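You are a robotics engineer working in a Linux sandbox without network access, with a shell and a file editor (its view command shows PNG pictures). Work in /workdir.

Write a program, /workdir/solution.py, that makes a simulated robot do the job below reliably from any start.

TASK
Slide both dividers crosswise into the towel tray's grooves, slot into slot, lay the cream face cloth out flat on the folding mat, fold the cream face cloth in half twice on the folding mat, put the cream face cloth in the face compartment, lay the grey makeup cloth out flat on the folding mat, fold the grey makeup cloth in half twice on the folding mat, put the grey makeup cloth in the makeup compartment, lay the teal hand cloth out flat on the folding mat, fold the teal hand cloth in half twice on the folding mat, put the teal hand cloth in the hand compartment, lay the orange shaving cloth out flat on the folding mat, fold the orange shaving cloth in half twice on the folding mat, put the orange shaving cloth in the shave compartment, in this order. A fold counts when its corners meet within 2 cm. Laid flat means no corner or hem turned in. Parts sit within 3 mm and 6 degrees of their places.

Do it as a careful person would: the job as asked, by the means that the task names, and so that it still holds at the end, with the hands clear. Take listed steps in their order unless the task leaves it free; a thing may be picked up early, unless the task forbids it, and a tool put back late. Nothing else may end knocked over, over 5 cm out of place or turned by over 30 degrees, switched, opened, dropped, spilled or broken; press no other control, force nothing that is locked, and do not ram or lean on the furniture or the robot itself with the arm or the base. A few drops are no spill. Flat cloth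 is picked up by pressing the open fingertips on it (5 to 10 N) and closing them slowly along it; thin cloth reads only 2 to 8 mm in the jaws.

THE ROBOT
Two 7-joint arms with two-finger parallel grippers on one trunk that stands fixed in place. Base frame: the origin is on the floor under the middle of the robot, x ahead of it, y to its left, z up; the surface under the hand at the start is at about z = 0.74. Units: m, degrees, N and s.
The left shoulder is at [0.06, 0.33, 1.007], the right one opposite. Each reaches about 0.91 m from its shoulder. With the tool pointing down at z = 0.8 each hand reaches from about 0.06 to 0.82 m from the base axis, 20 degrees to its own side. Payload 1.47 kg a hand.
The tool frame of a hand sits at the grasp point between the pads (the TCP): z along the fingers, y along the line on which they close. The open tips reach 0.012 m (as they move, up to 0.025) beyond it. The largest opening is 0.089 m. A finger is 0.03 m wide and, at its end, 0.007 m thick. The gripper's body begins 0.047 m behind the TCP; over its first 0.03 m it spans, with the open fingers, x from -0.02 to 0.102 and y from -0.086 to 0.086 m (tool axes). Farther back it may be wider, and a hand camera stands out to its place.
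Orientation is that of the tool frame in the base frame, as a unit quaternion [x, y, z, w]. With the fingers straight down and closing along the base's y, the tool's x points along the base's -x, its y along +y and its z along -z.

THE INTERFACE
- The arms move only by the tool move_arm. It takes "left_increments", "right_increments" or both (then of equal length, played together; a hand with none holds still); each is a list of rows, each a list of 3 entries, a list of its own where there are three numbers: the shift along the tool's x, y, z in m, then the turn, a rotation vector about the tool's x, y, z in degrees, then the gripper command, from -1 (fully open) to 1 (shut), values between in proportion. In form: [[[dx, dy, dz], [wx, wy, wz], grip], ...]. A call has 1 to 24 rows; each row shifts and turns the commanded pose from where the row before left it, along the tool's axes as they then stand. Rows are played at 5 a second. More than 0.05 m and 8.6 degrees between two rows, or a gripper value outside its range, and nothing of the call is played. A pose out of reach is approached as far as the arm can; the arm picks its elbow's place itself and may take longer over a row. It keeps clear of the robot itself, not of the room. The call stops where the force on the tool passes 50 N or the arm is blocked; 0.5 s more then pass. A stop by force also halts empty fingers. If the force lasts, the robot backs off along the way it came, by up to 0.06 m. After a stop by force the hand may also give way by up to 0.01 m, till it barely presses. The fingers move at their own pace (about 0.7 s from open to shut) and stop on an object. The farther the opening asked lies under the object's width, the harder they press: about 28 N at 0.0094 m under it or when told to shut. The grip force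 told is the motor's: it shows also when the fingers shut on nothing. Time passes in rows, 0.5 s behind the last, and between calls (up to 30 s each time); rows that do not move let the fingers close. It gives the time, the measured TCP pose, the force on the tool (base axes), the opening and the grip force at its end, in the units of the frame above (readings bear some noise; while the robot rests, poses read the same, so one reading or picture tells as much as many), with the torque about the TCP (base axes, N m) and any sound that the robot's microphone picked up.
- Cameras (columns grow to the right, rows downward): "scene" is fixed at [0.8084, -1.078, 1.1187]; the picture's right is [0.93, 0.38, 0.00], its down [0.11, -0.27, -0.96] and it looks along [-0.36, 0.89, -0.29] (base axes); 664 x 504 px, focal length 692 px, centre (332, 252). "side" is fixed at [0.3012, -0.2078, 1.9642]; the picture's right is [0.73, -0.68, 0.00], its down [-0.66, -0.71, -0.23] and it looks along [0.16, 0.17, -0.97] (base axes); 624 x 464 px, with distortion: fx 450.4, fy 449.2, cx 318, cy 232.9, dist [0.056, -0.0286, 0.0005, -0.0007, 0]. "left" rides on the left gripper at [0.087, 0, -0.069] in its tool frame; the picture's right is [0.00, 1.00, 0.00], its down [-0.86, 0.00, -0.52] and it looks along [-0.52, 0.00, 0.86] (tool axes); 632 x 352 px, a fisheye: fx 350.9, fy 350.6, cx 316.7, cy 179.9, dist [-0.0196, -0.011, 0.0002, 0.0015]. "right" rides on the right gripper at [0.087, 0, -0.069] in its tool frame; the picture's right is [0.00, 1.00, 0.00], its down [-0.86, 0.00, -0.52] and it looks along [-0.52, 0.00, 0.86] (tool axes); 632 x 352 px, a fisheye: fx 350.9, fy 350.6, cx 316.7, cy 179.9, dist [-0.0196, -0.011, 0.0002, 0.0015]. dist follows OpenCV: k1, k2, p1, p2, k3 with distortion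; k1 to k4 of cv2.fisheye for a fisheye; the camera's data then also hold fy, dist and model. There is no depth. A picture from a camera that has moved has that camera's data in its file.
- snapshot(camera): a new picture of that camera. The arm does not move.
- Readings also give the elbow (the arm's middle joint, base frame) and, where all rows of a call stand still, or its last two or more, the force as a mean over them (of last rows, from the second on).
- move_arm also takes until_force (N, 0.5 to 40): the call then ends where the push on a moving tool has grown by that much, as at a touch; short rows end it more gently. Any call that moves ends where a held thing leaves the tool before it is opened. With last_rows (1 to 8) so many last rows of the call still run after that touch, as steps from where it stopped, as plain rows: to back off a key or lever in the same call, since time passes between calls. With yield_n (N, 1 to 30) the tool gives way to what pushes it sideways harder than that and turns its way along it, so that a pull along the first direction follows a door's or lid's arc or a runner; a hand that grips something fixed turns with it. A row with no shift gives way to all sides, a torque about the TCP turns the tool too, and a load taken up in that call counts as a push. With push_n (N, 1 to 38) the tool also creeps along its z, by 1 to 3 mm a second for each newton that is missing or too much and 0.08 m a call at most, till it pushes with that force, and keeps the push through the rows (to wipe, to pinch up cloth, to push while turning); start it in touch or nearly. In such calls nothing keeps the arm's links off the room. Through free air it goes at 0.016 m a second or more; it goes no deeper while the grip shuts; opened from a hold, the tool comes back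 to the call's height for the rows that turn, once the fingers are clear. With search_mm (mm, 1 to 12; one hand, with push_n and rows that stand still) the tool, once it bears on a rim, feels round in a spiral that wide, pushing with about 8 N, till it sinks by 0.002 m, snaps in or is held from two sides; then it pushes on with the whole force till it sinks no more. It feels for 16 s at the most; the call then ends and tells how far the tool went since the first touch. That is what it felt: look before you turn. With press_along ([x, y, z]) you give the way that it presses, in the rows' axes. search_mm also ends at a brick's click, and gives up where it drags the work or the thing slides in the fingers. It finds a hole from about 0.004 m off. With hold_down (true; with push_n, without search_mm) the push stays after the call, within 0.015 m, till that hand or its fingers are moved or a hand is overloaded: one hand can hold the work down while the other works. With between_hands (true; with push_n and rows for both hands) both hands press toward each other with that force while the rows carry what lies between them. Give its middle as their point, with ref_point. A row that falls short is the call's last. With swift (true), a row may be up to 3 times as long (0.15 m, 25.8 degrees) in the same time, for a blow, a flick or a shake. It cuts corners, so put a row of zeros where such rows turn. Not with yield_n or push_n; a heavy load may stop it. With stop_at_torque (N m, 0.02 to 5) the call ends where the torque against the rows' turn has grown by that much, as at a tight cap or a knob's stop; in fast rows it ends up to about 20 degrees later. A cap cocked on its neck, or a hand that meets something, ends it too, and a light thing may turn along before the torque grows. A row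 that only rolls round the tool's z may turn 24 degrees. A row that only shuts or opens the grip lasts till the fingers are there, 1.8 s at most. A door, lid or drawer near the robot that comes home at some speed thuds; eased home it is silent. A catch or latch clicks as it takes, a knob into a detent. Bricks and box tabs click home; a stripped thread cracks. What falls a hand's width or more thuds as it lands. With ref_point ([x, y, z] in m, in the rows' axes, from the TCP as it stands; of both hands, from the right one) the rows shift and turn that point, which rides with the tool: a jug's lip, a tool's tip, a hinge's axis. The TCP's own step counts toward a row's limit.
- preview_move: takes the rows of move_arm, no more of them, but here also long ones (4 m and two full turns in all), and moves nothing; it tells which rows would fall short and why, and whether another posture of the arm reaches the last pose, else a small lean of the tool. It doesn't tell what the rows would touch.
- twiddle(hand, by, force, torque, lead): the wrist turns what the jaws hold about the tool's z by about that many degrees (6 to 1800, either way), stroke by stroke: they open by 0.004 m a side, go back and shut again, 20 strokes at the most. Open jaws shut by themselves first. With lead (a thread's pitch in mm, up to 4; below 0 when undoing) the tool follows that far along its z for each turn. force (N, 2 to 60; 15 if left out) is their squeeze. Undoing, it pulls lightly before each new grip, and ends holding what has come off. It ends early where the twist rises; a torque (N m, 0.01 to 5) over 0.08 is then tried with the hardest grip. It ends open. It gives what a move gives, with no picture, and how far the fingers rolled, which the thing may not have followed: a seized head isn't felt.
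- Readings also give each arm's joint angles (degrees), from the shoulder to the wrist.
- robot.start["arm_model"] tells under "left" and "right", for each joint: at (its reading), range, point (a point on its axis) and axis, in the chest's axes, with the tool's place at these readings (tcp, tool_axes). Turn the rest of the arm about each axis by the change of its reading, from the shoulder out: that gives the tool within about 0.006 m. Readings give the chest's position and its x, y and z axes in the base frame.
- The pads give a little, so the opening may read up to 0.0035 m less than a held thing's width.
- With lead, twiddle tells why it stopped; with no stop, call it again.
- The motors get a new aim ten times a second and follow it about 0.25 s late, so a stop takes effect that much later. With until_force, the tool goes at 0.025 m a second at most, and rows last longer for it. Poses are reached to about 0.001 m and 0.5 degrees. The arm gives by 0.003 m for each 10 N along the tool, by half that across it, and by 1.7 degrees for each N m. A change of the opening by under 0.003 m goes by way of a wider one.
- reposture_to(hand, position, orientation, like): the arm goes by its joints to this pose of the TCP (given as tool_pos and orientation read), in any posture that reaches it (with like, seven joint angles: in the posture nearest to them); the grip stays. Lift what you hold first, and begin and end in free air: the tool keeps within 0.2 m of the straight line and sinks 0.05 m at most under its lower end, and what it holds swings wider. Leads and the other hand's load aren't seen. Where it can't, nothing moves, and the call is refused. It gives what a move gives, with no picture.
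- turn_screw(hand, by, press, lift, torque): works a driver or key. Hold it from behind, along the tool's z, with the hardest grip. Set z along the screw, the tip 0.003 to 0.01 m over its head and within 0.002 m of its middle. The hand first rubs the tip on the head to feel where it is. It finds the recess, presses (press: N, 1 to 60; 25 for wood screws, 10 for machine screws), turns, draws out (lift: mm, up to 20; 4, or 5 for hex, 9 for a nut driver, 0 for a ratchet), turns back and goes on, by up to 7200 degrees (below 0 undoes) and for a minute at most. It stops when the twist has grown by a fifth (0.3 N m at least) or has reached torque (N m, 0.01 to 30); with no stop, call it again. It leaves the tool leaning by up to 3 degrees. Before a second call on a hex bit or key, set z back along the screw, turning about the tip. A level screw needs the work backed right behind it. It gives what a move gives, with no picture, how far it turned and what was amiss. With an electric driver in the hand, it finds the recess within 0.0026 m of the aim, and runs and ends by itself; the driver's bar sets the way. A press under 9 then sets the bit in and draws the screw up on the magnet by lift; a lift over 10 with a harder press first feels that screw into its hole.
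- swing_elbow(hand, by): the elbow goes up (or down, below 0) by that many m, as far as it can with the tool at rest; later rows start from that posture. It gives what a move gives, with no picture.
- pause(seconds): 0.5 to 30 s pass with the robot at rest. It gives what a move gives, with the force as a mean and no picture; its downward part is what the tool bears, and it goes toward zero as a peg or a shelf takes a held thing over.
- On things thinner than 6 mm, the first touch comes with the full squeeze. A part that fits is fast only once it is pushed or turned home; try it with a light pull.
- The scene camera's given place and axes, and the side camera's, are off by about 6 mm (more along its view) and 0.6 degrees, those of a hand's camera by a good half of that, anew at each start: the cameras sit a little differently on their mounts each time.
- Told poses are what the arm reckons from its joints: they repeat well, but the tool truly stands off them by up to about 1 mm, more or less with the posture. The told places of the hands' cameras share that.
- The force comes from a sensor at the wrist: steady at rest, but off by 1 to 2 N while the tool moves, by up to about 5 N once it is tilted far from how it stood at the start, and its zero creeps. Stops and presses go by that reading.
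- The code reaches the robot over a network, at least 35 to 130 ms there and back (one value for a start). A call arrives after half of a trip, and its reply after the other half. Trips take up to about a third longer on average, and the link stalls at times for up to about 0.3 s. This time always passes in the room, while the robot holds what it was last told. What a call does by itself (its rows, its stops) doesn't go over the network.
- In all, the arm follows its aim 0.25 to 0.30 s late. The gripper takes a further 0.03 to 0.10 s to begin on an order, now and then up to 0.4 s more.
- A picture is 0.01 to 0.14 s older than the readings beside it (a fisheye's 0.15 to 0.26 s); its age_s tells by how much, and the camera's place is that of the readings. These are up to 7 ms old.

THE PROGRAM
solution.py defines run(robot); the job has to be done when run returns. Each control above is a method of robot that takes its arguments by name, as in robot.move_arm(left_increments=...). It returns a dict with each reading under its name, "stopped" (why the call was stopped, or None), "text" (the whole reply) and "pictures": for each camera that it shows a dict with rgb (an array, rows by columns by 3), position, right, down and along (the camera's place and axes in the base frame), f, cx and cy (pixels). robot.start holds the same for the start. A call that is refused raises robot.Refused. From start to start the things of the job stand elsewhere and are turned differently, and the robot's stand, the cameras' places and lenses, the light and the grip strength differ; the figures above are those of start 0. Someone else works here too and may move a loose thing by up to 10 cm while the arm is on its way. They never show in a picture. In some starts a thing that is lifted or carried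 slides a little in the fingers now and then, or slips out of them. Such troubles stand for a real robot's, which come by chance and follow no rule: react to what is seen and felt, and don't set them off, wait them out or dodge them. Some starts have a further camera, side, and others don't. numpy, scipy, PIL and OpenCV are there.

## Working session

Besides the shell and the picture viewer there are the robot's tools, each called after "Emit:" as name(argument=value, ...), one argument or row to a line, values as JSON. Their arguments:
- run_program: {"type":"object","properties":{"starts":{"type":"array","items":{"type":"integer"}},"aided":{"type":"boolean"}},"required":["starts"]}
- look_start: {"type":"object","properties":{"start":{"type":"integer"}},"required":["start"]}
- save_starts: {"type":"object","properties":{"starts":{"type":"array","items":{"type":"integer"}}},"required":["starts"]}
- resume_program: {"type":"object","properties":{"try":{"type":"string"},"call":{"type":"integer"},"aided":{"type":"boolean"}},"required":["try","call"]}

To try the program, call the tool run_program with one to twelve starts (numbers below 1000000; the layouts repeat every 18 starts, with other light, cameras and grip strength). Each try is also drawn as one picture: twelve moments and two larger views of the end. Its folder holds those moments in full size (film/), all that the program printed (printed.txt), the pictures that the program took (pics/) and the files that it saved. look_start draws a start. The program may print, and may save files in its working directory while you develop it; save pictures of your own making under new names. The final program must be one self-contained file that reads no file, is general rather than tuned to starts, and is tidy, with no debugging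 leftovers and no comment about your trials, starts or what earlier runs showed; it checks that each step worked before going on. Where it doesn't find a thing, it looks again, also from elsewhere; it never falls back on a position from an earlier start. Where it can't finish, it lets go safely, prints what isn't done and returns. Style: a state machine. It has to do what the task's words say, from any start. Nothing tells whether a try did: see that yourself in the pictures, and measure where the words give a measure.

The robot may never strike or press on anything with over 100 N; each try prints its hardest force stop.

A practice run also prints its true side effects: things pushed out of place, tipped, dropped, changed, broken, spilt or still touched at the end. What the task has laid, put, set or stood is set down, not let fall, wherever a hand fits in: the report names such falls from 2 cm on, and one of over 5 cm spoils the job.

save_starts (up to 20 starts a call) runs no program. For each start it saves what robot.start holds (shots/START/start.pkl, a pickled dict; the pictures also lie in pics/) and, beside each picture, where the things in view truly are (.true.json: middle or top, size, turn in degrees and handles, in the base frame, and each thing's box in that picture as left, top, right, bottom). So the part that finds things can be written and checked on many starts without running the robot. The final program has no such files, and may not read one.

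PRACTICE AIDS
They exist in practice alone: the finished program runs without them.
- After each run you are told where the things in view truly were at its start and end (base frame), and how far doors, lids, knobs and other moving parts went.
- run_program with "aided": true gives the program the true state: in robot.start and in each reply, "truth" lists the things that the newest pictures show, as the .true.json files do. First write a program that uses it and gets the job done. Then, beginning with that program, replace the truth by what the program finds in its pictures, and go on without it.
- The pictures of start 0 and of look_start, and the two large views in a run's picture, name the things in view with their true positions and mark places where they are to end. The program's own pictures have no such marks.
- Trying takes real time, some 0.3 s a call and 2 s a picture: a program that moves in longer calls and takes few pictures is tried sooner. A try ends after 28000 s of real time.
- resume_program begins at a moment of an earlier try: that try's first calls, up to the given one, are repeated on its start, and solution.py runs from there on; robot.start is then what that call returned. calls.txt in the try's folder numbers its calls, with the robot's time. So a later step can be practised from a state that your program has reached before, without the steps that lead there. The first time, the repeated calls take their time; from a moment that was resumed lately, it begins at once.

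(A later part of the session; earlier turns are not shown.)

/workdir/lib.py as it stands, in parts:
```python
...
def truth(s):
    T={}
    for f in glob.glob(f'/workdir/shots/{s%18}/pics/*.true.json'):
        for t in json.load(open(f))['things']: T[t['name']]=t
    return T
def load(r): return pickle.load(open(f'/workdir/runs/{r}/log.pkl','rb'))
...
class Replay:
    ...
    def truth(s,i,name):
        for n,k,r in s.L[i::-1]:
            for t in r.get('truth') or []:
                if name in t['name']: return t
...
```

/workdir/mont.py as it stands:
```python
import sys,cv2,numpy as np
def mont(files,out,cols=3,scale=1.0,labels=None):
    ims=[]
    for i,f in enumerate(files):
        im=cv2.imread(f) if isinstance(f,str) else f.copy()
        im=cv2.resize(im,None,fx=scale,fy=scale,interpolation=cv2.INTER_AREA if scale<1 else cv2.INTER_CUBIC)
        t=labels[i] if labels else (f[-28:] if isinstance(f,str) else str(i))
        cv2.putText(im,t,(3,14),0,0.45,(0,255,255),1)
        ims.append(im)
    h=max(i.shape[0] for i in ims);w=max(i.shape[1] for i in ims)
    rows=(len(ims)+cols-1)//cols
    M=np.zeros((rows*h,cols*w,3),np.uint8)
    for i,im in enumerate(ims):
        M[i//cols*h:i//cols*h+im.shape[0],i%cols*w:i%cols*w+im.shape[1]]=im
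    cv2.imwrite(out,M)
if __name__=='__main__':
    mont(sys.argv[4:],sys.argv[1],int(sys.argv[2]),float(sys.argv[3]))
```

```bash
cd /workdir; cat src/c_vision.py src/d_eyes.py src/e_outline.py
```

```text
# ---------------------------------------------------------------- cameras

class Slab:
    """A level rectangle: its centre, its yaw in degrees, its half sizes and the height of its top."""

    def __init__(self, centre, yaw, half, z):
        self.centre, self.yaw, self.half, self.z = np.array(centre, float), float(yaw), np.array(half, float), z
        self.axes = np.array([direction(yaw), direction(yaw + 90)])

    def at(self, *local):
        return self.centre + np.squeeze(local) @ self.axes

    def local(self, xy):
        return (np.asarray(xy) - self.centre) @ self.axes.T

    def outside(self, xy):
        """How far points lie outside; negative inside."""
        return (np.abs(self.local(xy)) - self.half).max(-1)

    def placed(self, x, y, yaw):
        return Slab((x, y), yaw, self.half, self.z)


class Grid:
    """A level raster: rows run along the yaw's direction and columns to its left."""

    def __init__(self, centre, half, z, cell=0.001, yaw=0.0):
        self.frame, self.cell = Slab(centre, yaw, np.broadcast_to(half, 2), z), cell
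        shape = np.round(2 * self.frame.half / cell).astype(int) + 1
        self.xy = self.frame.at(np.stack(np.indices(shape), -1) * cell - self.frame.half)
        self.points = np.dstack([self.xy, np.full(shape, z)])

    def disc(self, diameter):
        return cv2.getStructuringElement(cv2.MORPH_ELLIPSE, (int(diameter / self.cell) | 1,) * 2)

    def blob(self, mask, thinnest):
        """The largest part of a mask, without holes and without streaks thinner than the given width."""
        parts, count = ndimage.label(cv2.morphologyEx(mask.astype(np.uint8), cv2.MORPH_OPEN, self.disc(thinnest)))
        if count == 0:
            return np.zeros_like(mask)
        core = parts == 1 + np.argmax(np.bincount(parts.ravel())[1:])
        return ndimage.binary_fill_holes(mask & (cv2.dilate(core.astype(np.uint8), self.disc(thinnest)) > 0))

    def area(self, mask):
        return mask.sum() * self.cell ** 2

    def outline(self, mask):
        """The border of a mask's largest part: points 1 mm apart, counter-clockwise."""
        contours = cv2.findContours(mask.astype(np.uint8), cv2.RETR_EXTERNAL, cv2.CHAIN_APPROX_NONE)[0]
        columns, rows = max(contours, key=cv2.contourArea)[:, 0].T
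        points = ndimage.gaussian_filter1d(self.xy[rows, columns], 1.5, axis=0, mode="wrap")
        if cv2.contourArea(points.astype(np.float32), True) < 0:
            points = points[::-1]
        points = np.vstack([points, points[:1]])
        way = np.r_[0, np.cumsum(np.linalg.norm(np.diff(points, axis=0), axis=1))]
        return np.column_stack([np.interp(np.arange(0, way[-1], 0.001), way, c) for c in points.T])


class View:
    """A picture of a hand camera, with the table's colour and a correction of the camera's seat on its mount."""

    def __init__(self, picture, white, mount):
        self.picture = picture
        self.focal = np.array([picture["f"], picture["fy"]])
        self.centre = np.array([picture["cx"], picture["cy"]])
        self.told = Rotation.from_matrix(np.column_stack([picture[k] for k in ("right", "down", "along")]))
        self.seat(mount)
        self.rgb = ((picture["rgb"] + 4.0) / (white + 4.0)).astype(np.float32)

    def seat(self, mount):
        self.place = self.picture["position"] + self.told.apply(mount[:3])
        self.axes = (self.told * Rotation.from_rotvec(mount[3:])).as_matrix()

    def hide(self, points):
        """Blanks what lies behind the convex body of these points."""
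        if ((points - self.place) @ self.axes[:, 2]).max() > 0:
            mask = np.zeros(self.rgb.shape[:2], np.uint8)
            cv2.fillConvexPoly(mask, cv2.convexHull(self.pixels(points).round().astype(np.int32)), 1)
            self.rgb[mask > 0] = np.nan

    def bend(self, angle):
        return angle * np.polyval(np.r_[self.picture["dist"][::-1], 1], angle ** 2)

    def pixels(self, points):
        local = (np.asarray(points) - self.place) @ self.axes
        radius = np.hypot(local[..., 0], local[..., 1]) + 1e-12
        angle = np.minimum(np.arctan2(radius, local[..., 2]), 1.4)
        return local[..., :2] * (self.bend(angle) / radius)[..., None] * self.focal + self.centre

    def rays(self, pixels):
        flat = (np.asarray(pixels) - self.centre) / self.focal
        bent = np.linalg.norm(flat, axis=-1) + 1e-12
        angle = bent
        for _ in range(8):
            angle = angle + bent - self.bend(angle)
        return np.concatenate([flat * (np.sin(angle) / bent)[..., None], np.cos(angle)[..., None]], -1) @ self.axes.T

    def on_plane(self, pixels, z):
        rays = self.rays(pixels)
        return self.place[:2] + rays[..., :2] * ((z - self.place[2]) / rays[..., 2])[..., None]

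    def sample(self, points):
        """Colours relative to the table's at an array (rows, columns, 3) of points; NaN where unseen."""
        where = self.pixels(points).astype(np.float32)
        return cv2.remap(self.rgb, where[..., 0], where[..., 1], cv2.INTER_LINEAR, borderValue=(np.nan,) * 3)


def composite(views, grid):
    """The grid's colours, each from the nearest camera that sees it."""
    samples = np.array([view.sample(grid.points) for view in views])
    far = np.array([np.linalg.norm(grid.xy - view.place[:2], axis=-1) for view in views]) + 9 * np.isnan(samples[..., 0])
    return np.take_along_axis(samples, far.argmin(0)[None, ..., None], 0)[0]


def tones(rgb):
    """Log brightness, red over green, and yellow over blue less the yellowing of shadows."""
    r, g, b = np.moveaxis(np.log(rgb), -1, 0)
    brightness = (r + g + b) / 3
    return np.stack([brightness, r - g, (r + g) / 2 - b + 0.1 * brightness], -1)


def shows(rgb, *names):
    """Where the colours are nearest to one of the named surfaces."""
    misfit = (((tones(rgb)[..., None, :] - np.float32(list(TONES.values()))) * np.float32([0.05, 1.5, 1])) ** 2).sum(-1)
    return np.isin(misfit.argmin(-1), [list(TONES).index(name) for name in names]) & np.isfinite(rgb[..., 0])


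def peak(values):
    """The index of each row's maximum, between whole numbers."""
    index = np.nan_to_num(values[:, 1:-1], nan=-np.inf).argmax(1) + 1
    a, b, c = (values[np.arange(len(values)), index + k] for k in (-1, 0, 1))
    return index + np.clip(np.nan_to_num(0.5 * (a - c) / (a - 2 * b + c - 1e-12)), -1, 1)


def border_pixels(view, slab, name, reach):
    """Where the borders of the mat or the tray show in a view: (axis, sign, height, pixels) for each side."""
    sides, across = [], np.arange(-reach - 0.005, reach + 0.005, 0.0005)
    for axis, sign in ((0, 1), (0, -1), (1, 1), (1, -1)):
        z = TABLE_Z if sign * slab.local(view.place[:2])[axis] > slab.half[axis] else slab.z
        out = sign * slab.axes[axis]
        feet = slab.centre + out * slab.half[axis] + np.outer(
            np.linspace(-0.92, 0.92, 30) * slab.half[1 - axis], slab.axes[1 - axis])
        rgb = np.mean([view.sample(lifted(feet[:, None] + across[:, None] * out + shift * left_of(out), z))
                       for shift in (-0.003, -0.001, 0.001, 0.003)], 0)
        contrast = rgb @ ((-1, 0, 1) if name == "tray" else (0, 0, 1))
        index = 10 + peak(ndimage.gaussian_filter1d(contrast, 1.5, axis=1, order=1)[:, 10:-10])
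        rows, whole = np.arange(len(feet)), index.round().astype(int)
        inner, outer = (rows, whole - 7), (rows, whole + 7)
        good = shows(rgb[inner], *SURFACES[name]) & (contrast[outer] > contrast[inner] + 0.12)
        good &= shows(rgb[outer], "table", "cream") | (shows(rgb[outer], "mat") & (name != "mat"))
        points = feet + np.outer(across[0] + 0.0005 * index, out)
        sides.append((axis, sign, z, view.pixels(lifted(points[good], z))))
    return sides


def border_misfit(view, slab, sides):
    return np.concatenate([sign * slab.local(view.on_plane(pixels, z))[:, axis] - slab.half[axis]
                           for axis, sign, z, pixels in sides])


def fit_slab(slab, name, views):
    """Moves a slab onto its borders in the views; returns the misfit of its worst side, and the slab."""
    for reach in (0.02, 0.008):
        borders = [(view, border_pixels(view, slab, name, reach)) for view in views]
        side_of = np.concatenate([np.full(len(side[3]), k) for _, sides in borders for k, side in enumerate(sides)])
        seen = np.flatnonzero(np.bincount(side_of, minlength=4) >= 4)
        if len(seen) < 3:
            return np.inf, slab
        fit = optimize.least_squares(
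            lambda x: np.concatenate([border_misfit(view, slab.placed(*x), sides) for view, sides in borders]),
            np.r_[slab.centre, slab.yaw], loss="soft_l1", f_scale=0.001, x_scale=[0.001, 0.001, 0.2], ftol=1e-4)
        slab = slab.placed(*fit.x)
    return max(np.median(np.abs(fit.fun[side_of == k])) for k in seen), slab


def likeliest(grid, evidence, half):
    """The centre and yaw of the rectangle that covers the most evidence."""
    stencil, best = Grid((0, 0), 0.3, 0, grid.cell), []
    for yaw in range(-90, 90, 3):
        inside = Slab((0, 0), yaw, half, 0).outside(stencil.xy) < 0
        score = cv2.filter2D(evidence.astype(np.float32), -1, (inside / inside.sum()).astype(np.float32),
                             borderType=cv2.BORDER_CONSTANT)
        best.append((score.max(), yaw, grid.xy.reshape(-1, 2)[score.argmax()]))
    _, yaw, centre = max(best)
    return centre, yaw


def gripper_parts(width):
    """Convex bodies, in the tool frame, around the pads, the knuckles and, last, the rest of the hand."""
    def body(*sections):
        return np.array([(x, y, z) for xs, ys, z in sections for x in xs for y in ys])

    tip, half = tip_reach(width) + 0.002, width / 2
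    waist = ((-0.017, 0.017), (half - 0.002, half + 0.017), tip - 0.042)
    pad = body(((-0.013, 0.013), (half - 0.002, half + 0.009), tip), waist)
    knuckle = body(waist, ((-0.020, 0.020), (half - 0.008, half + 0.025), tip - 0.055))
    palm = body(*[((-0.05, 0.11), (-0.08, 0.08), z) for z in (-0.04, -0.35)])
    return pad, pad * [1, -1, 1], knuckle, knuckle * [1, -1, 1], palm


def table_grid(z):
    return Grid((0.55, 0.0), (0.5, 0.95), z, 0.005)


class Eyes:
    """Takes pictures with the hand cameras and keeps the places of the mat and the tray up to date."""

    def __init__(self, robot, hands):
        self.robot, self.hands = robot, hands
        self.white, self.mount = {}, {hand: np.zeros(6) for hand in HANDS}
        self.slabs, self.table = {}, None

    def snap(self, hand):
        picture = self.robot.snapshot(camera=hand)["pictures"][hand]
        if hand not in self.white:
            colours = picture["rgb"].reshape(-1, 3)
            self.white[hand] = np.median(colours[colours.min(1) >= np.percentile(colours.min(1), 80)], 0)
        view = View(picture, self.white[hand], self.mount[hand])
        view.hand = hand
        for owner in HANDS:
            for part in gripper_parts(self.hands.width(owner))[:-1 if owner == hand else None]:
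                view.hide(self.hands.rotation(owner).apply(part) + self.hands.reading[owner + "_tool_pos"])
        return view

    def look(self, *cameras, **poses):
        """Brings the hands to the poses and returns a view for each of the cameras."""
        self.hands.travel(**poses)
        return [self.snap(hand) for hand in cameras]

    def update(self, name, views, afresh=False):
        """Measures the mat or the tray, near its last place or else anywhere; tells whether it was found."""
        fits = [] if afresh else [fit_slab(self.slabs[name], name, views)]
        if afresh or fits[0][0] > 0.003:
            half, z = SLABS[name]
            grid = table_grid(z)
            rgb = composite(views, grid)
            centre, yaw = likeliest(grid, shows(rgb, *SURFACES[name]) - 0.5 * shows(rgb, "table", "divider"), half)
            fits += [fit_slab(Slab(centre, wrap(yaw + turn, 180), half, z), name, views) for turn in (0, 90)]
        misfit, slab = min(fits, key=lambda fit: fit[0])
        if misfit < 0.007:
            self.slabs[name] = slab
        return misfit < 0.007

    def calibrate(self, views):
        """Finds how the cameras sit on the hands, so that all views agree on the mat and the tray."""
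        def apply(x):
            self.mount = {"left": x[:6], "right": x[6:12]}
            self.slabs = {name: slab.placed(*p) for (name, slab), p in zip(self.slabs.items(), x[12:].reshape(2, 3))}
            for view in views:
                view.seat(self.mount[view.hand])

        def misfit(x):
            apply(x)
            return np.concatenate([border_misfit(view, self.slabs[name], sides) for view, name, sides in borders]
                                  + [x[:12] * np.tile(np.repeat([0.3, 0.17], 3), 2)])

        x = np.concatenate([self.mount[hand] for hand in HANDS] + [np.r_[s.centre, s.yaw] for s in self.slabs.values()])
        for reach in (0.012, 0.004):
            borders = [(view, name, border_pixels(view, slab, name, reach))
                       for view in views for name, slab in self.slabs.items()]
            x = optimize.least_squares(misfit, x, loss="soft_l1", f_scale=0.0005, ftol=1e-4,
                                       x_scale=np.r_[np.full(12, 0.001), [0.001, 0.001, 0.2] * 2]).x
            apply(x)

    def mark_table(self):
        """Takes the table to begin where the mat or the tray does, whichever is nearer to the robot."""
        mat, tray = self.slabs["mat"], self.slabs["tray"]
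        ahead = direction(wrap(mat.yaw, 90))
        near = min(s.centre @ ahead - np.abs(s.axes @ ahead) @ s.half for s in (mat, tray)) - 0.002
        self.table = Slab(ahead * (near + 0.5), heading(ahead), (0.5, 1.0), TABLE_Z)

    def spot_dividers(self, views):
        """The rough centre and yaw of the dividers that stand outside the tray."""
        grid = table_grid(0.772)
        rgb = composite(views, grid)
        free = (self.slabs["tray"].outside(grid.xy) > 0.005) & (self.table.outside(grid.xy) < 0)
        return likeliest(grid, shows(rgb, "divider", "tray", "cream") & (tones(rgb)[..., 0] < -0.8) & free, (0.17, 0.03))

    def silhouette(self, colour, views, grid):
        """Where every view that sees the spot shows the cloth of this colour, and where no view sees."""
        samples = [cv2.GaussianBlur(view.sample(grid.points), (3, 3), 0) for view in views]
        unseen = np.all([np.isnan(rgb[..., 0]) for rgb in samples], 0) | (self.table.outside(grid.xy) > 0)
        mask = np.all([shows(rgb, colour) | np.isnan(rgb[..., 0]) for rgb in samples], 0) & ~unseen
        return grid.blob(mask, 0.013), unseen

    def cloth(self, colour, views, centre, half=0.3, z=MAT_Z + 0.002):
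        """The outline of a cloth near a place, or None."""
        grid = Grid(centre, half, z, 0.00125)
        mask, unseen = self.silhouette(colour, views, grid)
        if grid.area(mask) < 0.004:
            return None
        cut = grid.xy[unseen & (cv2.dilate(mask.astype(np.uint8), grid.disc(0.006)) > 0)]
        return Outline(grid.outline(mask), grid.area(mask), grid.xy[mask].mean(0), cut)


def find_divider(view, length, centre, allowed):
    """The top edge of the standing divider of this length, seen from above, or None."""
    grid = Grid(centre, 0.25, DIVIDER_Z)
    brightness, red, yellow = np.moveaxis(np.nan_to_num(tones(cv2.GaussianBlur(view.sample(grid.points), (3, 3), 0))), -1, 0)
    ridge = cv2.morphologyEx(red - 0.45 * yellow, cv2.MORPH_TOPHAT, grid.disc(0.017))
    points = grid.xy[(ridge > 0.09) & (brightness < -0.6) & (red > 0.13) & (red < 0.42) & allowed(grid.xy)]
    best = 0.25, None
    for _ in range(3):
        if len(points) < 300:
            break
        offsets = np.round((points[::3] - centre) @ direction(np.arange(0, 180, 0.5)) / 0.002).astype(int) + 200
        votes = ndimage.uniform_filter1d(np.array([np.bincount(o, minlength=401) for o in offsets.T], float), 3)
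        angle, offset = np.unravel_index(votes.argmax(), votes.shape)
        across = np.abs((points - centre) @ direction(angle / 2) - (offset - 200) * 0.002)
        line, points = points[across < 0.005], points[across > 0.015]
        middle = line.mean(0)
        along = np.linalg.eigh(np.cov(line.T))[1][:, 1]
        way = np.arange(-0.25, 0.25, 0.0005)
        profile = tones(view.sample(lifted(middle + np.outer(way, along), DIVIDER_Z)[None]))[0, :, 0]
        step = np.nan_to_num(np.roll(profile, -5) - np.roll(profile, 5))
        span = int(round(length / 0.0005))
        ends = np.minimum(-ndimage.minimum_filter1d(step, 9)[:-span], ndimage.maximum_filter1d(step, 9)[span:])
        first = 12 + ends[12:-12].argmax()
        filled = np.histogram((line - middle) @ along, 30, (way[first], way[first] + length))[0] > 5
        if filled.mean() > 0.7 and ends[first] > best[0]:
            slope = ndimage.gaussian_filter1d(np.exp(profile), 1.5, order=1)
            found = peak(np.array([-slope[first - 12:first + 13], slope[first + span - 12:first + span + 13]])) - 12
            middle = middle + along * (way[first] + length / 2 + 0.0005 * found.mean())
            best = ends[first], Slab(middle, heading(along), (length / 2, 0.0025), DIVIDER_Z)
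    return best[1]


def read_labels(view, tray):
    """Which quarter of the tray bears which word, as signs along the tray's axes."""
    def pattern(ink):
        strokes = (np.diff(1 * (ink > 0.5)) > 0).sum(1)
        rows, columns = np.nonzero((ink > 0.5) & (ndimage.median_filter(strokes, 5) >= 0.3 * strokes.max())[:, None])
        if len(rows) < 20:
            raise Trouble("the tray's labels can't be read")
        crop = cv2.resize(ink[rows.min():rows.max() + 1, columns.min():columns.max() + 1], (96, 16),
                          interpolation=cv2.INTER_AREA)
        crop = cv2.GaussianBlur(crop, (0, 0), 1.5)
        return unit((crop - crop.mean()).ravel()), np.log((np.ptp(columns) + 1) / (np.ptp(rows) + 1))

    words = [pattern(cv2.putText(np.zeros((120, 500), np.uint8), word.upper(), (20, 80), cv2.FONT_HERSHEY_TRIPLEX,
                                 2, 1, 3).astype(np.float32)) for word in COMPARTMENTS.values()]
    quarters, inks = [np.array(q) for q in ((1, 1), (1, -1), (-1, 1), (-1, -1))], []
    for quarter in quarters:
        red = view.sample(Grid(tray.at(quarter * (tray.half / 2 - 0.002)), 0.07, FLOOR_Z, yaw=tray.yaw).points)[..., 0]
        red = np.nan_to_num(red, nan=np.nanmedian(red))[::-1, ::-1].copy()
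        ink = 1 - red / cv2.morphologyEx(red, cv2.MORPH_CLOSE, np.ones((11, 11)))
        inks.append(np.clip(ink / np.percentile(ink, 99), 0, 1))
    best = None
    for turn in range(4):
        scores = np.array([[seen @ word - 0.5 * abs(shape - word_shape) for word, word_shape in words]
                           for seen, shape in (pattern(np.rot90(ink, turn)) for ink in inks)])
        order = optimize.linear_sum_assignment(-scores.T)[1]
        total = scores[order, range(4)].sum()
        if best is None or total > best[0]:
            best = total, order
    return {word: quarters[i] for word, i in zip(COMPARTMENTS.values(), best[1])}


class Corner:
    """A pointed place of an outline: its tip, the directions of its two legs, and how much it looks like a hem's corner."""

    def __init__(self, points, index):
        def leg(sign):
            run = points[(index + sign * np.arange(4, 120)) % len(points)]
            way = unit(run[20:26].mean(0) - run[:6].mean(0))
            stray = np.abs((run - run[:26].mean(0)) @ left_of(way)) > 0.0015 + 0.08 * 0.001 * np.arange(len(run))
            return run[:26].mean(0), way, 0.001 * (4 + np.r_[stray, True].argmax())

        (a, self.back, self.back_length), (b, self.on, self.on_length) = leg(-1), leg(1)
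        self.index, self.inward = index, unit(self.back + self.on)
        self.angle = (heading(self.back) - heading(self.on)) % 360
        meeting = a + self.back * ((b - a) @ left_of(self.on)) / (self.back @ left_of(self.on) + 1e-9)
        blunt = distance(meeting, points[index])
        self.tip = meeting if blunt < 0.006 else points[index]
        self.merit = (np.exp(-((self.angle - 88) / 26) ** 2) / (1 + (blunt / 0.006) ** 2)
                      * np.sqrt(min(self.back_length, 0.08) * min(self.on_length, 0.08)) / 0.08)


class Outline:
    """The outline of a cloth as seen from above; cut holds the points where it runs out of sight."""

    def __init__(self, points, area, centre, cut):
        self.points, self.area, self.centre, self.cut = points, area, centre, cut

    def corners(self):
        ahead, behind = np.roll(self.points, -14, 0) - self.points, self.points - np.roll(self.points, 14, 0)
        turn = wrap(np.degrees(np.arctan2(*ahead.T[::-1]) - np.arctan2(*behind.T[::-1])))
        tips = np.flatnonzero((turn > 32) & (turn == ndimage.maximum_filter1d(turn, 31, mode="wrap")))
        return [Corner(self.points, i) for i in tips
                if not len(self.cut) or np.linalg.norm(self.cut - self.points[i], axis=1).min() > 0.008]

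    def stretch(self, first, last):
        return self.points[np.arange(first, first + (last - first) % len(self.points) + 1) % len(self.points)]

    def quadrangle(self):
        """The corners, counter-clockwise, of the four lines that fit the outline best, and its farthest stray from them."""
        centre, size, yaw = cv2.minAreaRect(self.points.astype(np.float32))
        local = Slab(centre, yaw, size, 0).local(self.points)
        tips = [int((local @ signs).argmax()) for signs in ((1, 1), (-1, 1), (-1, -1), (1, -1))]
        normals, offsets, stray = [], [], 0.0
        for first, last in zip(tips, np.roll(tips, -1)):
            side = self.stretch(first, last)
            if len(side) < 40:
                return self.points[tips], np.inf
            normals.append(np.linalg.eigh(np.cov(side[8:-8].T))[1][:, 0])
            offsets.append(side[8:-8].mean(0) @ normals[-1])
            stray = max(stray, np.abs(side @ normals[-1] - offsets[-1]).max())
        corners = np.array([np.linalg.lstsq([normals[k - 1], normals[k]], [offsets[k - 1], offsets[k]])[0]
                            for k in range(4)])
        return corners, max(stray, *(np.linalg.norm(self.points - c, axis=1).min() for c in corners))
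```

```bash
cd /workdir; cat src/dev.py src/q.py src/x1.py b.sh tr.sh lib.py inhand.py; ./tr.sh 015 '.' 230 | head -70
```

```text
import time, os, pickle, re
START = int(re.findall(r'start(\d+)', os.getcwd())[-1]) if 'start' in os.getcwd() else 0
class Spy:
    def __init__(s, robot):
        s.r = robot; s.start = robot.start; s.Refused = robot.Refused; s.log = [('start', {}, robot.start)]; s.t0 = time.time()
        s.f = open('trace.txt', 'w'); s.T = {}; s.note(robot.start); s.now = robot.start.get('time', 0)
        if 'arm_model' not in s.start:
            s.start = dict(s.start); s.start.update(robot.pause(seconds=0.5)); s.start['arm_model'] = pickle.load(open('/workdir/shots/0/start.pkl', 'rb'))['arm_model']
    def note(s, r):
        for t in r.get('truth') or []: s.T[t['name']] = t
    def truth(s, name):
        for k, t in s.T.items():
            if name in k: return t
    def say(s, *a):
        print(*a, file=s.f, flush=True)
    def __getattr__(s, name):
        def f(**kw):
            t = time.time()
            try: r = getattr(s.r, name)(**kw)
            except s.r.Refused as e:
                s.say('REFUSED', name, e); raise
            s.log.append((name, kw, r)); s.note(r); s.now = r.get('time', s.now)
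            hs = [h for h in ('left', 'right') if h + '_increments' in kw or kw.get('hand') == h]
            ex = {k: v for k, v in r.items() if not k.startswith(('left_', 'right_', 'chest')) and k not in ('stopped', 'text', 'time', 'truth', 'pictures', 'taken') and 'joints allow' not in k}
            s.say(f"#{len(s.log)-1} {name[:4]} t={s.now} w={time.time()-t:.0f}", *[f"{k[:1] if 'incr' in k else k}={len(v) if 'incr' in k else v}" for k, v in kw.items() if k not in ('position','orientation','like')],
                  *[f"{h[0].upper()}{r[h+'_tool_pos']} F{r[h+'_force']} w{r[h+'_grip_width']} g{r[h+'_finger_force']}".replace(', ', ',') for h in hs if h+'_tool_pos' in r], (r.get('stopped') or '')[:90], ex or '')
            return r
        return f
    def dump(s):
        pickle.dump(s.log, open('log.pkl', 'wb')); print('wall', round(time.time() - s.t0), 'began', time.strftime('%H:%M:%S', time.gmtime(s.t0)))
def save_eyes(E):
    pickle.dump(dict(white=E.white,mount=E.mount,slabs={k:(s.centre,s.yaw,s.half,s.z) for k,s in E.slabs.items()}),open('eyes.pkl','wb'))
np.set_printoptions(precision=4,suppress=True,linewidth=200,legacy='1.25')
import traceback
class Dev(Job):
    SNAP=True; LIMIT=900; LOOPS=4
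    def true(s):
        S=s.robot
        t=S.truth(s.item) if s.todo else None
        if not t: return ''
        if s.item in DIVIDERS:
            tr=S.truth('face compartment'); return f"{((np.array(t['centre'])-tr['top']-[.0905,-.0855,.0225])*1e3).round(1)} yaw{t['yaw']} tilt{t['tilt']} trayyaw{tr['yaw']}"
        c=np.array(t['own_corners']); m=np.array(S.truth('folding mat')['top']); d=np.sort([distance(c[i],c[j]) for i in range(4) for j in range(i)])
        return f"{((c-m)*1e3).round().astype(int).tolist()} open{t['lies_open']} top{round((t['top_z']-.743)*1e3)} d{(d*1e3).round().astype(int).tolist()}".replace(', ',',')
    def note(s,*a):
        s.robot.say('   .',*[round(x,4) if isinstance(x,float) else x for x in a],'|',s.true() if a[0] not in ('rect','edge') else '')
        if s.SNAP and a[0] in ('held','hang','scoop'): s.robot.snapshot(camera='right' if a[0]!='hang' else 'scene')
    def tune(s): pass
    def step(s,state):
        S=s.robot; item=s.todo[0] if s.todo else ''
        if state is State.FOLD_ONCE: s.tune()
        if S.now>s.LIMIT or os.path.exists('/workdir/STOP'): raise Trouble('dev limit')
        if item in COMPARTMENTS and max(s.tries(State.DRAW_OUT),s.tries(State.SPREAD))>s.LOOPS and state is State.INSPECT: raise Trouble('dev loops')
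        if item in DIVIDERS and s.tries(state)>4: raise Trouble('dev loops')
        n=super().step(state)
        keep=s.todo; s.todo=[item] if item else []; S.say(f'@{len(S.log)-1} t={S.now:.0f}',item,state.name,'->',n.name,s.true()); s.todo=keep
        if state is State.SURVEY:
            save_eyes(s.eyes); t=S.truth('folding mat')
            if t: S.say('   . cal',*[(((s.eyes.slabs[n].centre-t['top'][:2]-o)*1e3).round(1),round(s.eyes.slabs[n].yaw,2)) for n,o in (('mat',0),('tray',[.065,-.39]))])
        return n
def run(robot):
    cv2.setNumThreads(1)
    S = Spy(robot)
    try: Exp(S).run()
    except Exception: S.say(traceback.format_exc()); print('CRASH',traceback.format_exc()[-400:])
    finally: S.dump()
class Exp(Dev):
    LIMIT=260
    def __init__(s,r): super().__init__(r); s.todo=s.todo[:3]
#!/bin/sh
cd /workdir; if [ -n "$1" ]; then cat src/[a-z]_*.py src/dev.py src/q.py src/$1.py > solution.py; else cat src/[a-z]_*.py > solution.py; fi; python -c "import solution"
#!/bin/sh
for d in /workdir/runs/$1*; do echo "== ${d##*/}"; grep -E "^@|^   \.|stopped|reach|REFUSED|Error" $d/trace.txt | grep -E "${2:-.}" | grep -v "as much as was asked" | sed 's/array//g; s/  */ /g; s/ trayyaw-90.0//' | cut -c1-${3:-230}; done
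import glob,pickle,json
exec(''.join(open(f).read() for f in sorted(glob.glob('/workdir/src/[a-z]_*.py'))))
from mont import mont
def truth(s):
    T={}
    for f in glob.glob(f'/workdir/shots/{s%18}/pics/*.true.json'):
        for t in json.load(open(f))['things']: T[t['name']]=t
    return T
def load(r): return pickle.load(open(f'/workdir/runs/{r}/log.pkl','rb'))
def u8(a): return np.nan_to_num(a).clip(0,255).astype(np.uint8)[...,::-1].copy()
np.set_printoptions(precision=3,suppress=True,linewidth=200)
class Replay:
    """Eyes on a logged run"""
    def __init__(s,run):
        s.L=load(run); s.start=s.L[0][2]; s.H=Hands(s); s.E=Eyes(s,s.H)
        try: d=pickle.load(open(f'/workdir/runs/{run}/eyes.pkl','rb')); s.E.white,s.E.mount=d['white'],d['mount']; s.E.slabs={k:Slab(*v) for k,v in d['slabs'].items()}
        except FileNotFoundError: pass
    def snapshot(s,camera): return s.L[s.i][2]
    def view(s,i):
        s.i=i; s.H.reading=[r for n,k,r in s.L[:i+1] if 'left_tool_pos' in r][-1]
        return s.E.snap(list(s.L[i][2]['pictures'])[0])
    def truth(s,i,name):
        for n,k,r in s.L[i::-1]:
            for t in r.get('truth') or []:
                if name in t['name']: return t
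def show(rgb): return u8(rgb*170)
PAL=np.array([[200,200,200],[90,60,40],[40,120,160],[170,240,250],[140,120,120],[130,140,20],[20,90,230],[20,70,90],[0,0,120],[255,0,255],[0,255,0]],np.uint8)
def lab(rgb):
    o=np.zeros(rgb.shape,np.uint8)
    for i,n in enumerate(TONES): o[shows(rgb,n)]=PAL[i]
    return o
from lib import *
import sys
for d in sorted(glob.glob(f'runs/{sys.argv[1]}*')):
    R=Replay(d[5:]); print(d)
    for i,(n,k,r) in enumerate(R.L):
        if n=='move_arm' and .003<r['right_grip_width']<.0055 and r['right_tool_pos'][1]<R.E.slabs['tray'].centre[1]+.1:
            for nm in DIVIDERS:
                t=R.truth(i,nm); o=Rotation.from_quat(r['right_orientation']).inv().apply(np.array(t['centre'])-r['right_tool_pos'])
                if abs(o[1])<.005 and abs(o[2])<.05: print(' ',i,r['time'],nm,(o*1e3).round(1),t['tilt'],t['foot_top_z'],[x for x in k if 'incr' not in x],'S' if r['stopped'] else '',r['right_ft_torque'])
== 015_start2006
@17 t=23 short SURVEY -> TAKE_DIVIDER [215.5 -29.5 -1.5] yaw-90.0 tilt0
 . cal (([-2.5, 1.2]), 0.17) (([-1.2, 0.5]), 0.22)
@25 t=42 short TAKE_DIVIDER -> INSERT_DIVIDER [215.5 -29.5 69.5] yaw-90.0 tilt0
 . dip True 0.0098 0.13 | [-1.5 0.5 29.5] yaw-90.0 tilt5
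 . wall 0.0008 [ 0. -0.1 -0.8] | [-0.5 -1.5 17.5] yaw-90.0 tilt6
 . level False [ 0.06 0. -0.04] | [ 0.5 0.5 17.5] yaw-90.0 tilt6
@31 t=53 short INSERT_DIVIDER -> INSERT_DIVIDER [-0.5 -0.5 59.5] yaw-90.0 tilt5
 . dip True 0.2898 0.02 | [ 3.5 6.5 19.5] yaw-90.0 tilt6
 . wall -0.0021 [0.3 0.7 0.6] | [ 2.5 6.5 18.5] yaw-90.0 tilt6
 . level False [-0.22 0. 0.03] | [ 2.5 6.5 18.5] yaw-90.0 tilt6
@37 t=60 short INSERT_DIVIDER -> INSERT_DIVIDER [ 2.5 7.5 59.5] yaw-90.0 tilt6
 . dip True 0.2101 0.03 | [-3.5 6.5 18.5] yaw-90.0 tilt6
 . wall -0.0014 [ 0.1 -0.7 0.5] | [-3.5 6.5 18.5] yaw-90.0 tilt6
 . level False [0.2 0.04 0.07] | [-3.5 7.5 18.5] yaw-90.0 tilt6
@43 t=67 short INSERT_DIVIDER -> INSERT_DIVIDER [-3.5 7.5 59.5] yaw-90.0 tilt6
 . dip False -0.03 0.0 | [-0.5 3.5 17.5] yaw-89.0 tilt6
@47 t=72 short INSERT_DIVIDER -> INSERT_DIVIDER [-0.5 3.5 56.5] yaw-89.0 tilt6
 . dip False 0.0898 0.0 | [-1.5 10.5 18.5] yaw-89.0 tilt6
@51 t=77 short INSERT_DIVIDER -> INSERT_DIVIDER [-1.5 11.5 57.5] yaw-89.0 tilt6
== 015_start2009
@17 t=23 short SURVEY -> TAKE_DIVIDER [214.5 -29.5 -1.5] yaw-90.0 tilt0
 . cal (([-2. , 0.4]), 0.03) (([-1.7, 0. ]), 0.06)
@25 t=42 short TAKE_DIVIDER -> INSERT_DIVIDER [212.5 -29.5 70.5] yaw-90.0 tilt0
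 . dip True -0.0099 0.0 | [-1.5 1.5 30.5] yaw-89.0 tilt5
 . wall 0.0002 [ 0.4 0.4 -0.7] | [-2.5 -0.5 30.5] yaw-89.0 tilt5
 . level False [-0.21 -0.06 0. ] | [-0.5 1.5 17.5] yaw-90.0 tilt6
@31 t=52 short INSERT_DIVIDER -> INSERT_DIVIDER [-1.5 1.5 71.5] yaw-90.0 tilt6
@36 t=56 short INSERT_DIVIDER -> INSERT_DIVIDER [ -2.5 21.5 271.5] yaw-90.0 tilt19
@41 t=61 short INSERT_DIVIDER -> INSERT_DIVIDER [ -1.5 20.5 270.5] yaw-90.0 tilt20
 . dip True -0.0601 -0.15 | [ 1.5 0.5 29.5] yaw-90.0 tilt5
 . wall 0.0016 [-0.4 0. -0.5] | [-0.5 -0.5 29.5] yaw-90.0 tilt5
 . level False [ 0.08 -0.02 0.05] | [-0.5 1.5 17.5] yaw-90.0 tilt6
@47 t=71 short INSERT_DIVIDER -> INSERT_DIVIDER [-0.5 1.5 71.5] yaw-90.0 tilt6
@52 t=75 short INSERT_DIVIDER -> INSERT_DIVIDER [ -2.5 22.5 271.5] yaw-90.0 tilt14
```

```bash
cd /workdir; sed -n 18,42p runs/015_start2006/trace.txt | cut -c1-260; python inhand.py 015_start2006 | head -14; cat src/p6.py; python - <<'E'
from lib import *
L=load('015_start2006')
for t in L[28][2]['truth']:
    if 'divider' in t['name'] or 'tray' in t['name'] or 'compart' in t['name']: print(t)
print(L[29][2]['text'])
E
```

```text
@17 t=23 short SURVEY -> TAKE_DIVIDER [215.5 -29.5  -1.5] yaw-90.0 tilt0 trayyaw-90.0
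   . cal (array([-2.5,  1.2]), 0.17) (array([-1.2,  0.5]), 0.22)
#18 move t=31.9 w=7 l=15 r=15 swift=True L[0.5289,-0.0344,1.0117] F[0.6,0.4,-0.6] w0.0889 g0.1 R[0.5289,-0.3144,1.051] F[0.0,-0.1,0.0] w0.0889 g0.2  
#19 snap t=31.9 w=1 camera=right  
#20 move t=34.3 w=2 r=8 swift=True R[0.7185,-0.3649,0.94] F[0.0,-0.1,-0.3] w0.0889 g0.0  
#21 snap t=34.3 w=1 camera=right  
#22 move t=37.1 w=2 r=9 swift=True R[0.7442,-0.3693,0.8271] F[-0.2,-0.2,-0.1] w0.0187 g0.0  
#23 move t=39.1 w=2 r=7 until_force=5 R[0.7443,-0.3696,0.7927] F[0.1,0.0,-0.4] w0.0187 g0.1  
#24 move t=40.5 w=1 r=2 R[0.7445,-0.3696,0.7927] F[0.8,0.1,-0.2] w0.0053 g26.8  
#25 move t=42.3 w=2 r=6 R[0.7444,-0.3695,0.8639] F[0.2,-0.4,-1.4] w0.0048 g26.5  
@25 t=42 short TAKE_DIVIDER -> INSERT_DIVIDER [215.5 -29.5  69.5] yaw-90.0 tilt0 trayyaw-90.0
#26 move t=44.9 w=4 r=6 R[0.53,-0.3427,0.8577] F[0.2,-0.1,-0.7] w0.0048 g26.1  
#27 snap t=44.9 w=3 camera=left  
#28 move t=48.1 w=4 r=8 until_force=5 R[0.5282,-0.3415,0.8229] F[1.1,0.0,-0.3] w0.0053 g26.9  
   . dip True 0.0098 0.13 | [-1.5  0.5 29.5] yaw-90.0 tilt5 trayyaw-90.0
#29 move t=50.0 w=3 r=7 until_force=2.5 R[0.5287,-0.3452,0.8227] F[0.0,-0.1,-0.8] w0.0053 g26.8 stopped in row 7 (right hand): the force on the tool changed by as much as was asked; the  {'stopped in row 7 (right hand)': "the force on the tool changed by as mu
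   . wall 0.0008 [ 0.  -0.1 -0.8] | [-0.5 -1.5 17.5] yaw-90.0 tilt6 trayyaw-90.0
#30 move t=51.4 w=2 r=6 until_force=6 R[0.5296,-0.3435,0.8225] F[0.2,0.2,-0.4] w0.0048 g26.3 stopped in row 4 (right hand): the force on the tool changed by as much as was asked; the  {'stopped in row 4 (right hand)': "the force on the tool changed by as much 
   . level False [ 0.06  0.   -0.04] | [ 0.5  0.5 17.5] yaw-90.0 tilt6 trayyaw-90.0
#31 move t=52.6 w=2 r=3 R[0.5288,-0.3433,0.8642] F[0.1,-0.3,-0.6] w0.0048 g26.7  
@31 t=53 short INSERT_DIVIDER -> INSERT_DIVIDER [-0.5 -0.5 59.5] yaw-90.0 tilt5 trayyaw-90.0
#32 move t=53.6 w=1 r=2 R[0.5309,-0.3411,0.8568] F[0.1,-0.3,-0.7] w0.0048 g26.8  
#33 snap t=53.6 w=1 camera=left  
#34 move t=56.2 w=4 r=8 until_force=5 R[0.5324,-0.3404,0.8242] F[-0.1,0.6,3.7] w0.0053 g26.8  
   . dip True 0.2898 0.02 | [ 3.5  6.5 19.5] yaw-90.0 tilt6 trayyaw-90.0
runs/015_start2006
  24 40.5 short [ 0.4 -0.5 25.7] 0 [0.744, 0.789] []  [-0.02, -0.03, -0.03]
  25 42.3 short [ 0.5 -0.6 26.9] 0 [0.815, 0.86] []  [0.05, 0.02, -0.01]
  26 44.9 short [ 0.4 -0.  25.8] 5 [0.795, 0.868] []  [0.01, 0.02, 0.0]
  28 48.1 short [ 0.8  0.1 25.9] 5 [0.759, 0.834] ['until_force']  [0.02, -0.01, 0.13]
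  29 50.0 short [ 0.2 -0.4 37.8] 6 [0.745, 0.825] ['until_force'] S [0.0, -0.03, 0.01]
  30 51.4 short [-1.  -0.2 37.7] 6 [0.745, 0.825] ['until_force'] S [0.07, 0.02, -0.04]
  31 52.6 short [-0.5 -0.2 37.3] 5 [0.79, 0.864] []  [0.03, 0.02, -0.01]
  32 53.6 short [-0.7 -0.1 37.9] 4 [0.784, 0.855] []  [0.05, 0.01, 0.0]
  34 56.2 short [-1.3 -0.6 37.3] 6 [0.747, 0.826] ['until_force']  [0.34, -0.02, 0.02]
  35 57.5 short [-1.4  0.3 37.9] 6 [0.747, 0.826] ['until_force'] S [0.24, -0.01, 0.03]
  36 58.8 short [-1.7 -0.1 36.9] 6 [0.745, 0.826] ['until_force'] S [-0.17, 0.01, 0.03]
  37 60.1 short [-2.  -0.5 37.2] 6 [0.787, 0.867] []  [0.01, 0.04, 0.0]
  38 61.1 short [-1.3 -0.6 37.5] 5 [0.782, 0.858] []  [0.03, 0.0, 0.0]
def run(robot):
    S = Spy(robot)
    try: main(S)
    finally: S.dump()
ZM=0.743
def main(S):
    H=Hands(S)
    mat=np.array(S.truth('folding mat')['top'][:2]); tray=mat+[0.065,-0.39]
    def snap(*hs):
        for h in hs: S.snapshot(camera=h)
    def R(*a,**k): return dict(right=pose(*a),**k)
    H.reposture('right',pose([0.50,-0.33],1.17,0,0.089,(28,0))); H.reposture('left',pose([0.50,0.25],1.17,0,0.089,(28,0)))
    snap(*HANDS)
    H.move(dict(left=pose(mat+[0,0.125],ZM+0.335,90,0.089,(0,8)),right=pose(mat+[0,-0.125],ZM+0.335,-90,0.089,(0,-8))),dict(left=pose(mat+[0,0.125],ZM+0.335,90,0.089,(0,8)),rows=2),swift=True); snap(*HANDS)
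    H.move(dict(left=pose(mat+[0,0.05],ZM+0.15,90,0.089,(0,8))))
    for az in (-90,0,90,180):
        d=direction(az); H.move(R(tray-0.02*d,1.03,az,0.089,d*25),R(tray-0.02*d,1.03,az,0.089,d*25,rows=2),swift=True); snap('right')
    snap('left')
    H.move(R(tray+[0.17,0],0.83,180,0.089,(0,0)),swift=True); snap('right')
    H.move(R(tray+[0.18,0],0.795,180,0.089,(0,0))); snap('right')
    H.move(R(tray+[0.18,0],0.9,180,0.089,(0,0)))
    H.move(dict(left=pose(tray+[0,0.27],0.9,90,0.089,(0,-25))),swift=True)
    for k,name in enumerate(('short','long')):
        c=np.array(S.truth(name)['centre'][:2])
        r=distance(c,H.arms['right'].shoulder); ln=np.array([np.degrees(max(0,r-0.712)/0.26),0])
        H.move(R(c+[0,0.04],0.98,-90,0.089,ln*2+[10,-22]),R(c+[0,0.04],0.98,-90,0.089,ln*2+[10,-22],rows=2),swift=True); snap('right')
        off=0.025*k; g=c+[0,off]
        H.move(R(g,0.83,-90,0.03,ln),swift=True); snap('right')
        H.move(R(g,0.768,-90,0.03,ln,step=0.005),until_force=5); snap('right')
        H.move(dict(right=changed(H.at['right'],width=0),rows=2))
        H.move(R(g,0.80,-90,0,ln,step=0.01),R(g,0.86,-90,0,ln)); snap('right')
        az=-90+90*k; d=direction(az); n=left_of(d); t=tray-off*d
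        H.move(R(t,0.86,az,0),R(t,0.815,az,0),R(t,0.815,az,0,rows=2)); snap(*HANDS); S.say('TRUTH',S.truth(name))
        offs=[(3,0),(0,4),(0,2.5),(1.5,0),(0,1.5),(0,0)] if START%2 else [(0,10),(0,-3),(-2,0),(0,-2),(-1,0),(0,-1),(0,0)]
        for a,b in offs:
            q=t+(a*d+b*n)/1000
            H.move(dict(right=changed(H.at['right'],z=0.812),step=0.01),R(q,0.812,az,0,rows=2))
            H.move(R(q,0.765,az,0,step=0.003),until_force=5)
            S.say('OFF',name,a,b,(H.position('right')[:2]-t).round(4),H.position('right')[2].round(4),H.force('right'),H.reading['right_ft_torque'],S.truth(name)['centre'],S.truth(name)['tilt'],S.truth(name)['yaw'])
        snap(*HANDS)
        H.move(dict(right=changed(H.at['right'],width=0.03),rows=2),dict(right=changed(H.at['right'],width=0.03,z=0.88)))
    H.move(R(tray-[0.02,0],1.03,0,0.089,(25,0)),R(tray-[0.02,0],1.03,0,0.089,(25,0),rows=2),swift=True); snap(*HANDS)
{'name': 'short tray divider', 'centre': [0.528, -0.34, 0.797], 'size': [0.334, 0.005, 0.045], 'yaw': -90.0, 'tilt': 5, 'foot_top_z': [0.759, 0.834]}
{'name': 'long tray divider', 'centre': [0.785, -0.37, 0.766], 'size': [0.354, 0.005, 0.045], 'yaw': -90.0, 'tilt': 0, 'foot_top_z': [0.744, 0.789]}
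{'name': 'face compartment', 'top': [0.439, -0.255, 0.745], 'size': [0.164, 0.174], 'yaw': -90.0}
{'name': 'makeup compartment', 'top': [0.439, -0.426, 0.745], 'size': [0.164, 0.174], 'yaw': -90.0}
{'name': 'hand compartment', 'top': [0.62, -0.255, 0.745], 'size': [0.164, 0.174], 'yaw': -90.0}
{'name': 'shave compartment', 'top': [0.62, -0.426, 0.745], 'size': [0.164, 0.174], 'yaw': -90.0}
{'name': 'bamboo towel tray', 'centre': [0.53, -0.34, 0.76], 'size': [0.352, 0.372, 0.04], 'yaw': -90.0, 'tilt': 0, 'foot_top_z': [0.74, 0.78]}
time: 50.0
left_tool_pos: [0.5284, -0.0345, 1.0115]
left_orientation: [0.694, 0.694, -0.134, 0.134]
left_force: [0.6, 0.3, -0.2]
left_ft_torque: [-0.06, 0.08, -0.05]
left_grip_width: 0.0889
left_finger_force: 0.0
left_joint angles: [22.3, 13.9, 10.7, 97.3, 18.5, 58.4, 114.1]
left_elbow: [0.168, 0.2751, 1.2788]
right_tool_pos: [0.5287, -0.3452, 0.8227]
right_orientation: [0.707, -0.706, -0.033, -0.031]
right_force: [0.0, -0.1, -0.8]
right_ft_torque: [0.0, -0.03, 0.01]
right_grip_width: 0.0053
right_finger_force: 26.8
right_joint angles: [32.2, 15.8, -36.6, 126.5, 21.5, 43.2, 70.4]
right_elbow: [0.1789, -0.2921, 1.2771]
right joints allow a turn about the tool's z of: [130.0, -250.0]
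chest position: [-0.0002, -0.0, 1.007]
chest axes: [[1.0, 0.0, 0.0], [0.0, 1.0, 0.0], [0.0, 0.0, 1.0]]
stopped in row 7 (right hand): the force on the tool changed by as much as was asked; the commanded pose now lies on the row's line, as far along as the tool got
```

```bash
cd /workdir; cat pics.py; python - <<'E'
from lib import *
T=truth(0)
for k,t in T.items(): print({a:b for a,b in t.items() if a not in('box','own_corners','corners')} if 'cloth' not in k else k)
import os
print(sorted(os.listdir('runs')))
L=load('010_start0') if os.path.exists('runs/010_start0') else None
if L: print([(i,k) for i,(n,k,r) in enumerate(L) if n=='snapshot'])
E
```

```text
import sys,pickle,cv2
from mont import mont
# pics.py run cols scale [indices]
L=pickle.load(open(f'runs/{sys.argv[1]}/log.pkl','rb'))
sel=set()
for a in sys.argv[4:]:
    if '-' in a: x,y=a.split('-'); sel|=set(range(int(x),int(y)+1))
    else: sel.add(int(a))
ims=[];lab=[]
for i,(n,kw,r) in enumerate(L):
    if n=='snapshot' and (not sel or i in sel):
        for c,p in r['pictures'].items(): ims.append(p['rgb'][:352,:632,::-1]);lab.append(f'{i} {c}')
mont(ims,'v/a.png',int(sys.argv[2]),float(sys.argv[3]),lab)
{'name': 'short tray divider', 'centre': [0.695, -0.37, 0.766], 'size': [0.334, 0.005, 0.045], 'yaw': -90.0, 'tilt': 0, 'foot_top_z': [0.744, 0.789]}
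{'name': 'long tray divider', 'centre': [0.735, -0.37, 0.766], 'size': [0.354, 0.005, 0.045], 'yaw': -90.0, 'tilt': 0, 'foot_top_z': [0.744, 0.789]}
cream face cloth
{'name': 'folding mat', 'top': [0.415, 0.05, 0.743], 'size': [0.368, 0.298], 'yaw': -90.0}
{'name': 'face compartment', 'top': [0.389, -0.255, 0.745], 'size': [0.164, 0.174], 'yaw': -90.0}
grey makeup cloth
{'name': 'makeup compartment', 'top': [0.389, -0.426, 0.745], 'size': [0.164, 0.174], 'yaw': -90.0}
teal hand cloth
{'name': 'hand compartment', 'top': [0.57, -0.255, 0.745], 'size': [0.164, 0.174], 'yaw': -90.0}
orange shaving cloth
{'name': 'shave compartment', 'top': [0.57, -0.426, 0.745], 'size': [0.164, 0.174], 'yaw': -90.0}
{'name': 'bamboo towel tray', 'centre': [0.48, -0.34, 0.76], 'size': [0.352, 0.372, 0.04], 'yaw': -90.0, 'tilt': 0, 'foot_top_z': [0.74, 0.78]}
['002_start0', '003_start0', '004_start0', '004_start11', '004_start2', '004_start5', '005_start0', '006_start0', '007_start0', '008_start0', '009_start0', '010_start0', '010_start10', '010_start11', '010_start3', '010_start8', '010_start9', '011_start11', '012_start1801', '012_start1802', '012_start1804', '012_start1805', '012_start1806', '012_start1808', '012_start1812', '012_start1815', '013_start2001', '013_start2006', '013_start2009', '014_start2006', '014_start2009', '015_start2006', '015_start2009']
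[(3, {'camera': 'left'}), (4, {'camera': 'right'}), (6, {'camera': 'left'}), (7, {'camera': 'right'}), (10, {'camera': 'right'}), (12, {'camera': 'right'}), (14, {'camera': 'right'}), (16, {'camera': 'right'}), (17, {'camera': 'left'}), (19, {'camera': 'right'}), (21, {'camera': 'right'}), (25, {'camera': 'right'}), (27, {'camera': 'right'}), (29, {'camera': 'right'}), (32, {'camera': 'right'}), (34, {'camera': 'left'}), (35, {'camera': 'right'}), (50, {'camera': 'left'}), (51, {'camera': 'right'}), (54, {'camera': 'right'}), (56, {'camera': 'right'}), (58, {'camera': 'right'}), (61, {'camera': 'right'}), (63, {'camera': 'left'}), (64, {'camera': 'right'}), (79, {'camera': 'left'}), (80, {'camera': 'right'}), (83, {'camera': 'left'}), (84, {'camera': 'right'})]
```

```bash
cd /workdir; python pics.py 010_start0 2 1.0 21 25 61 84
```

```text
(no output)
```

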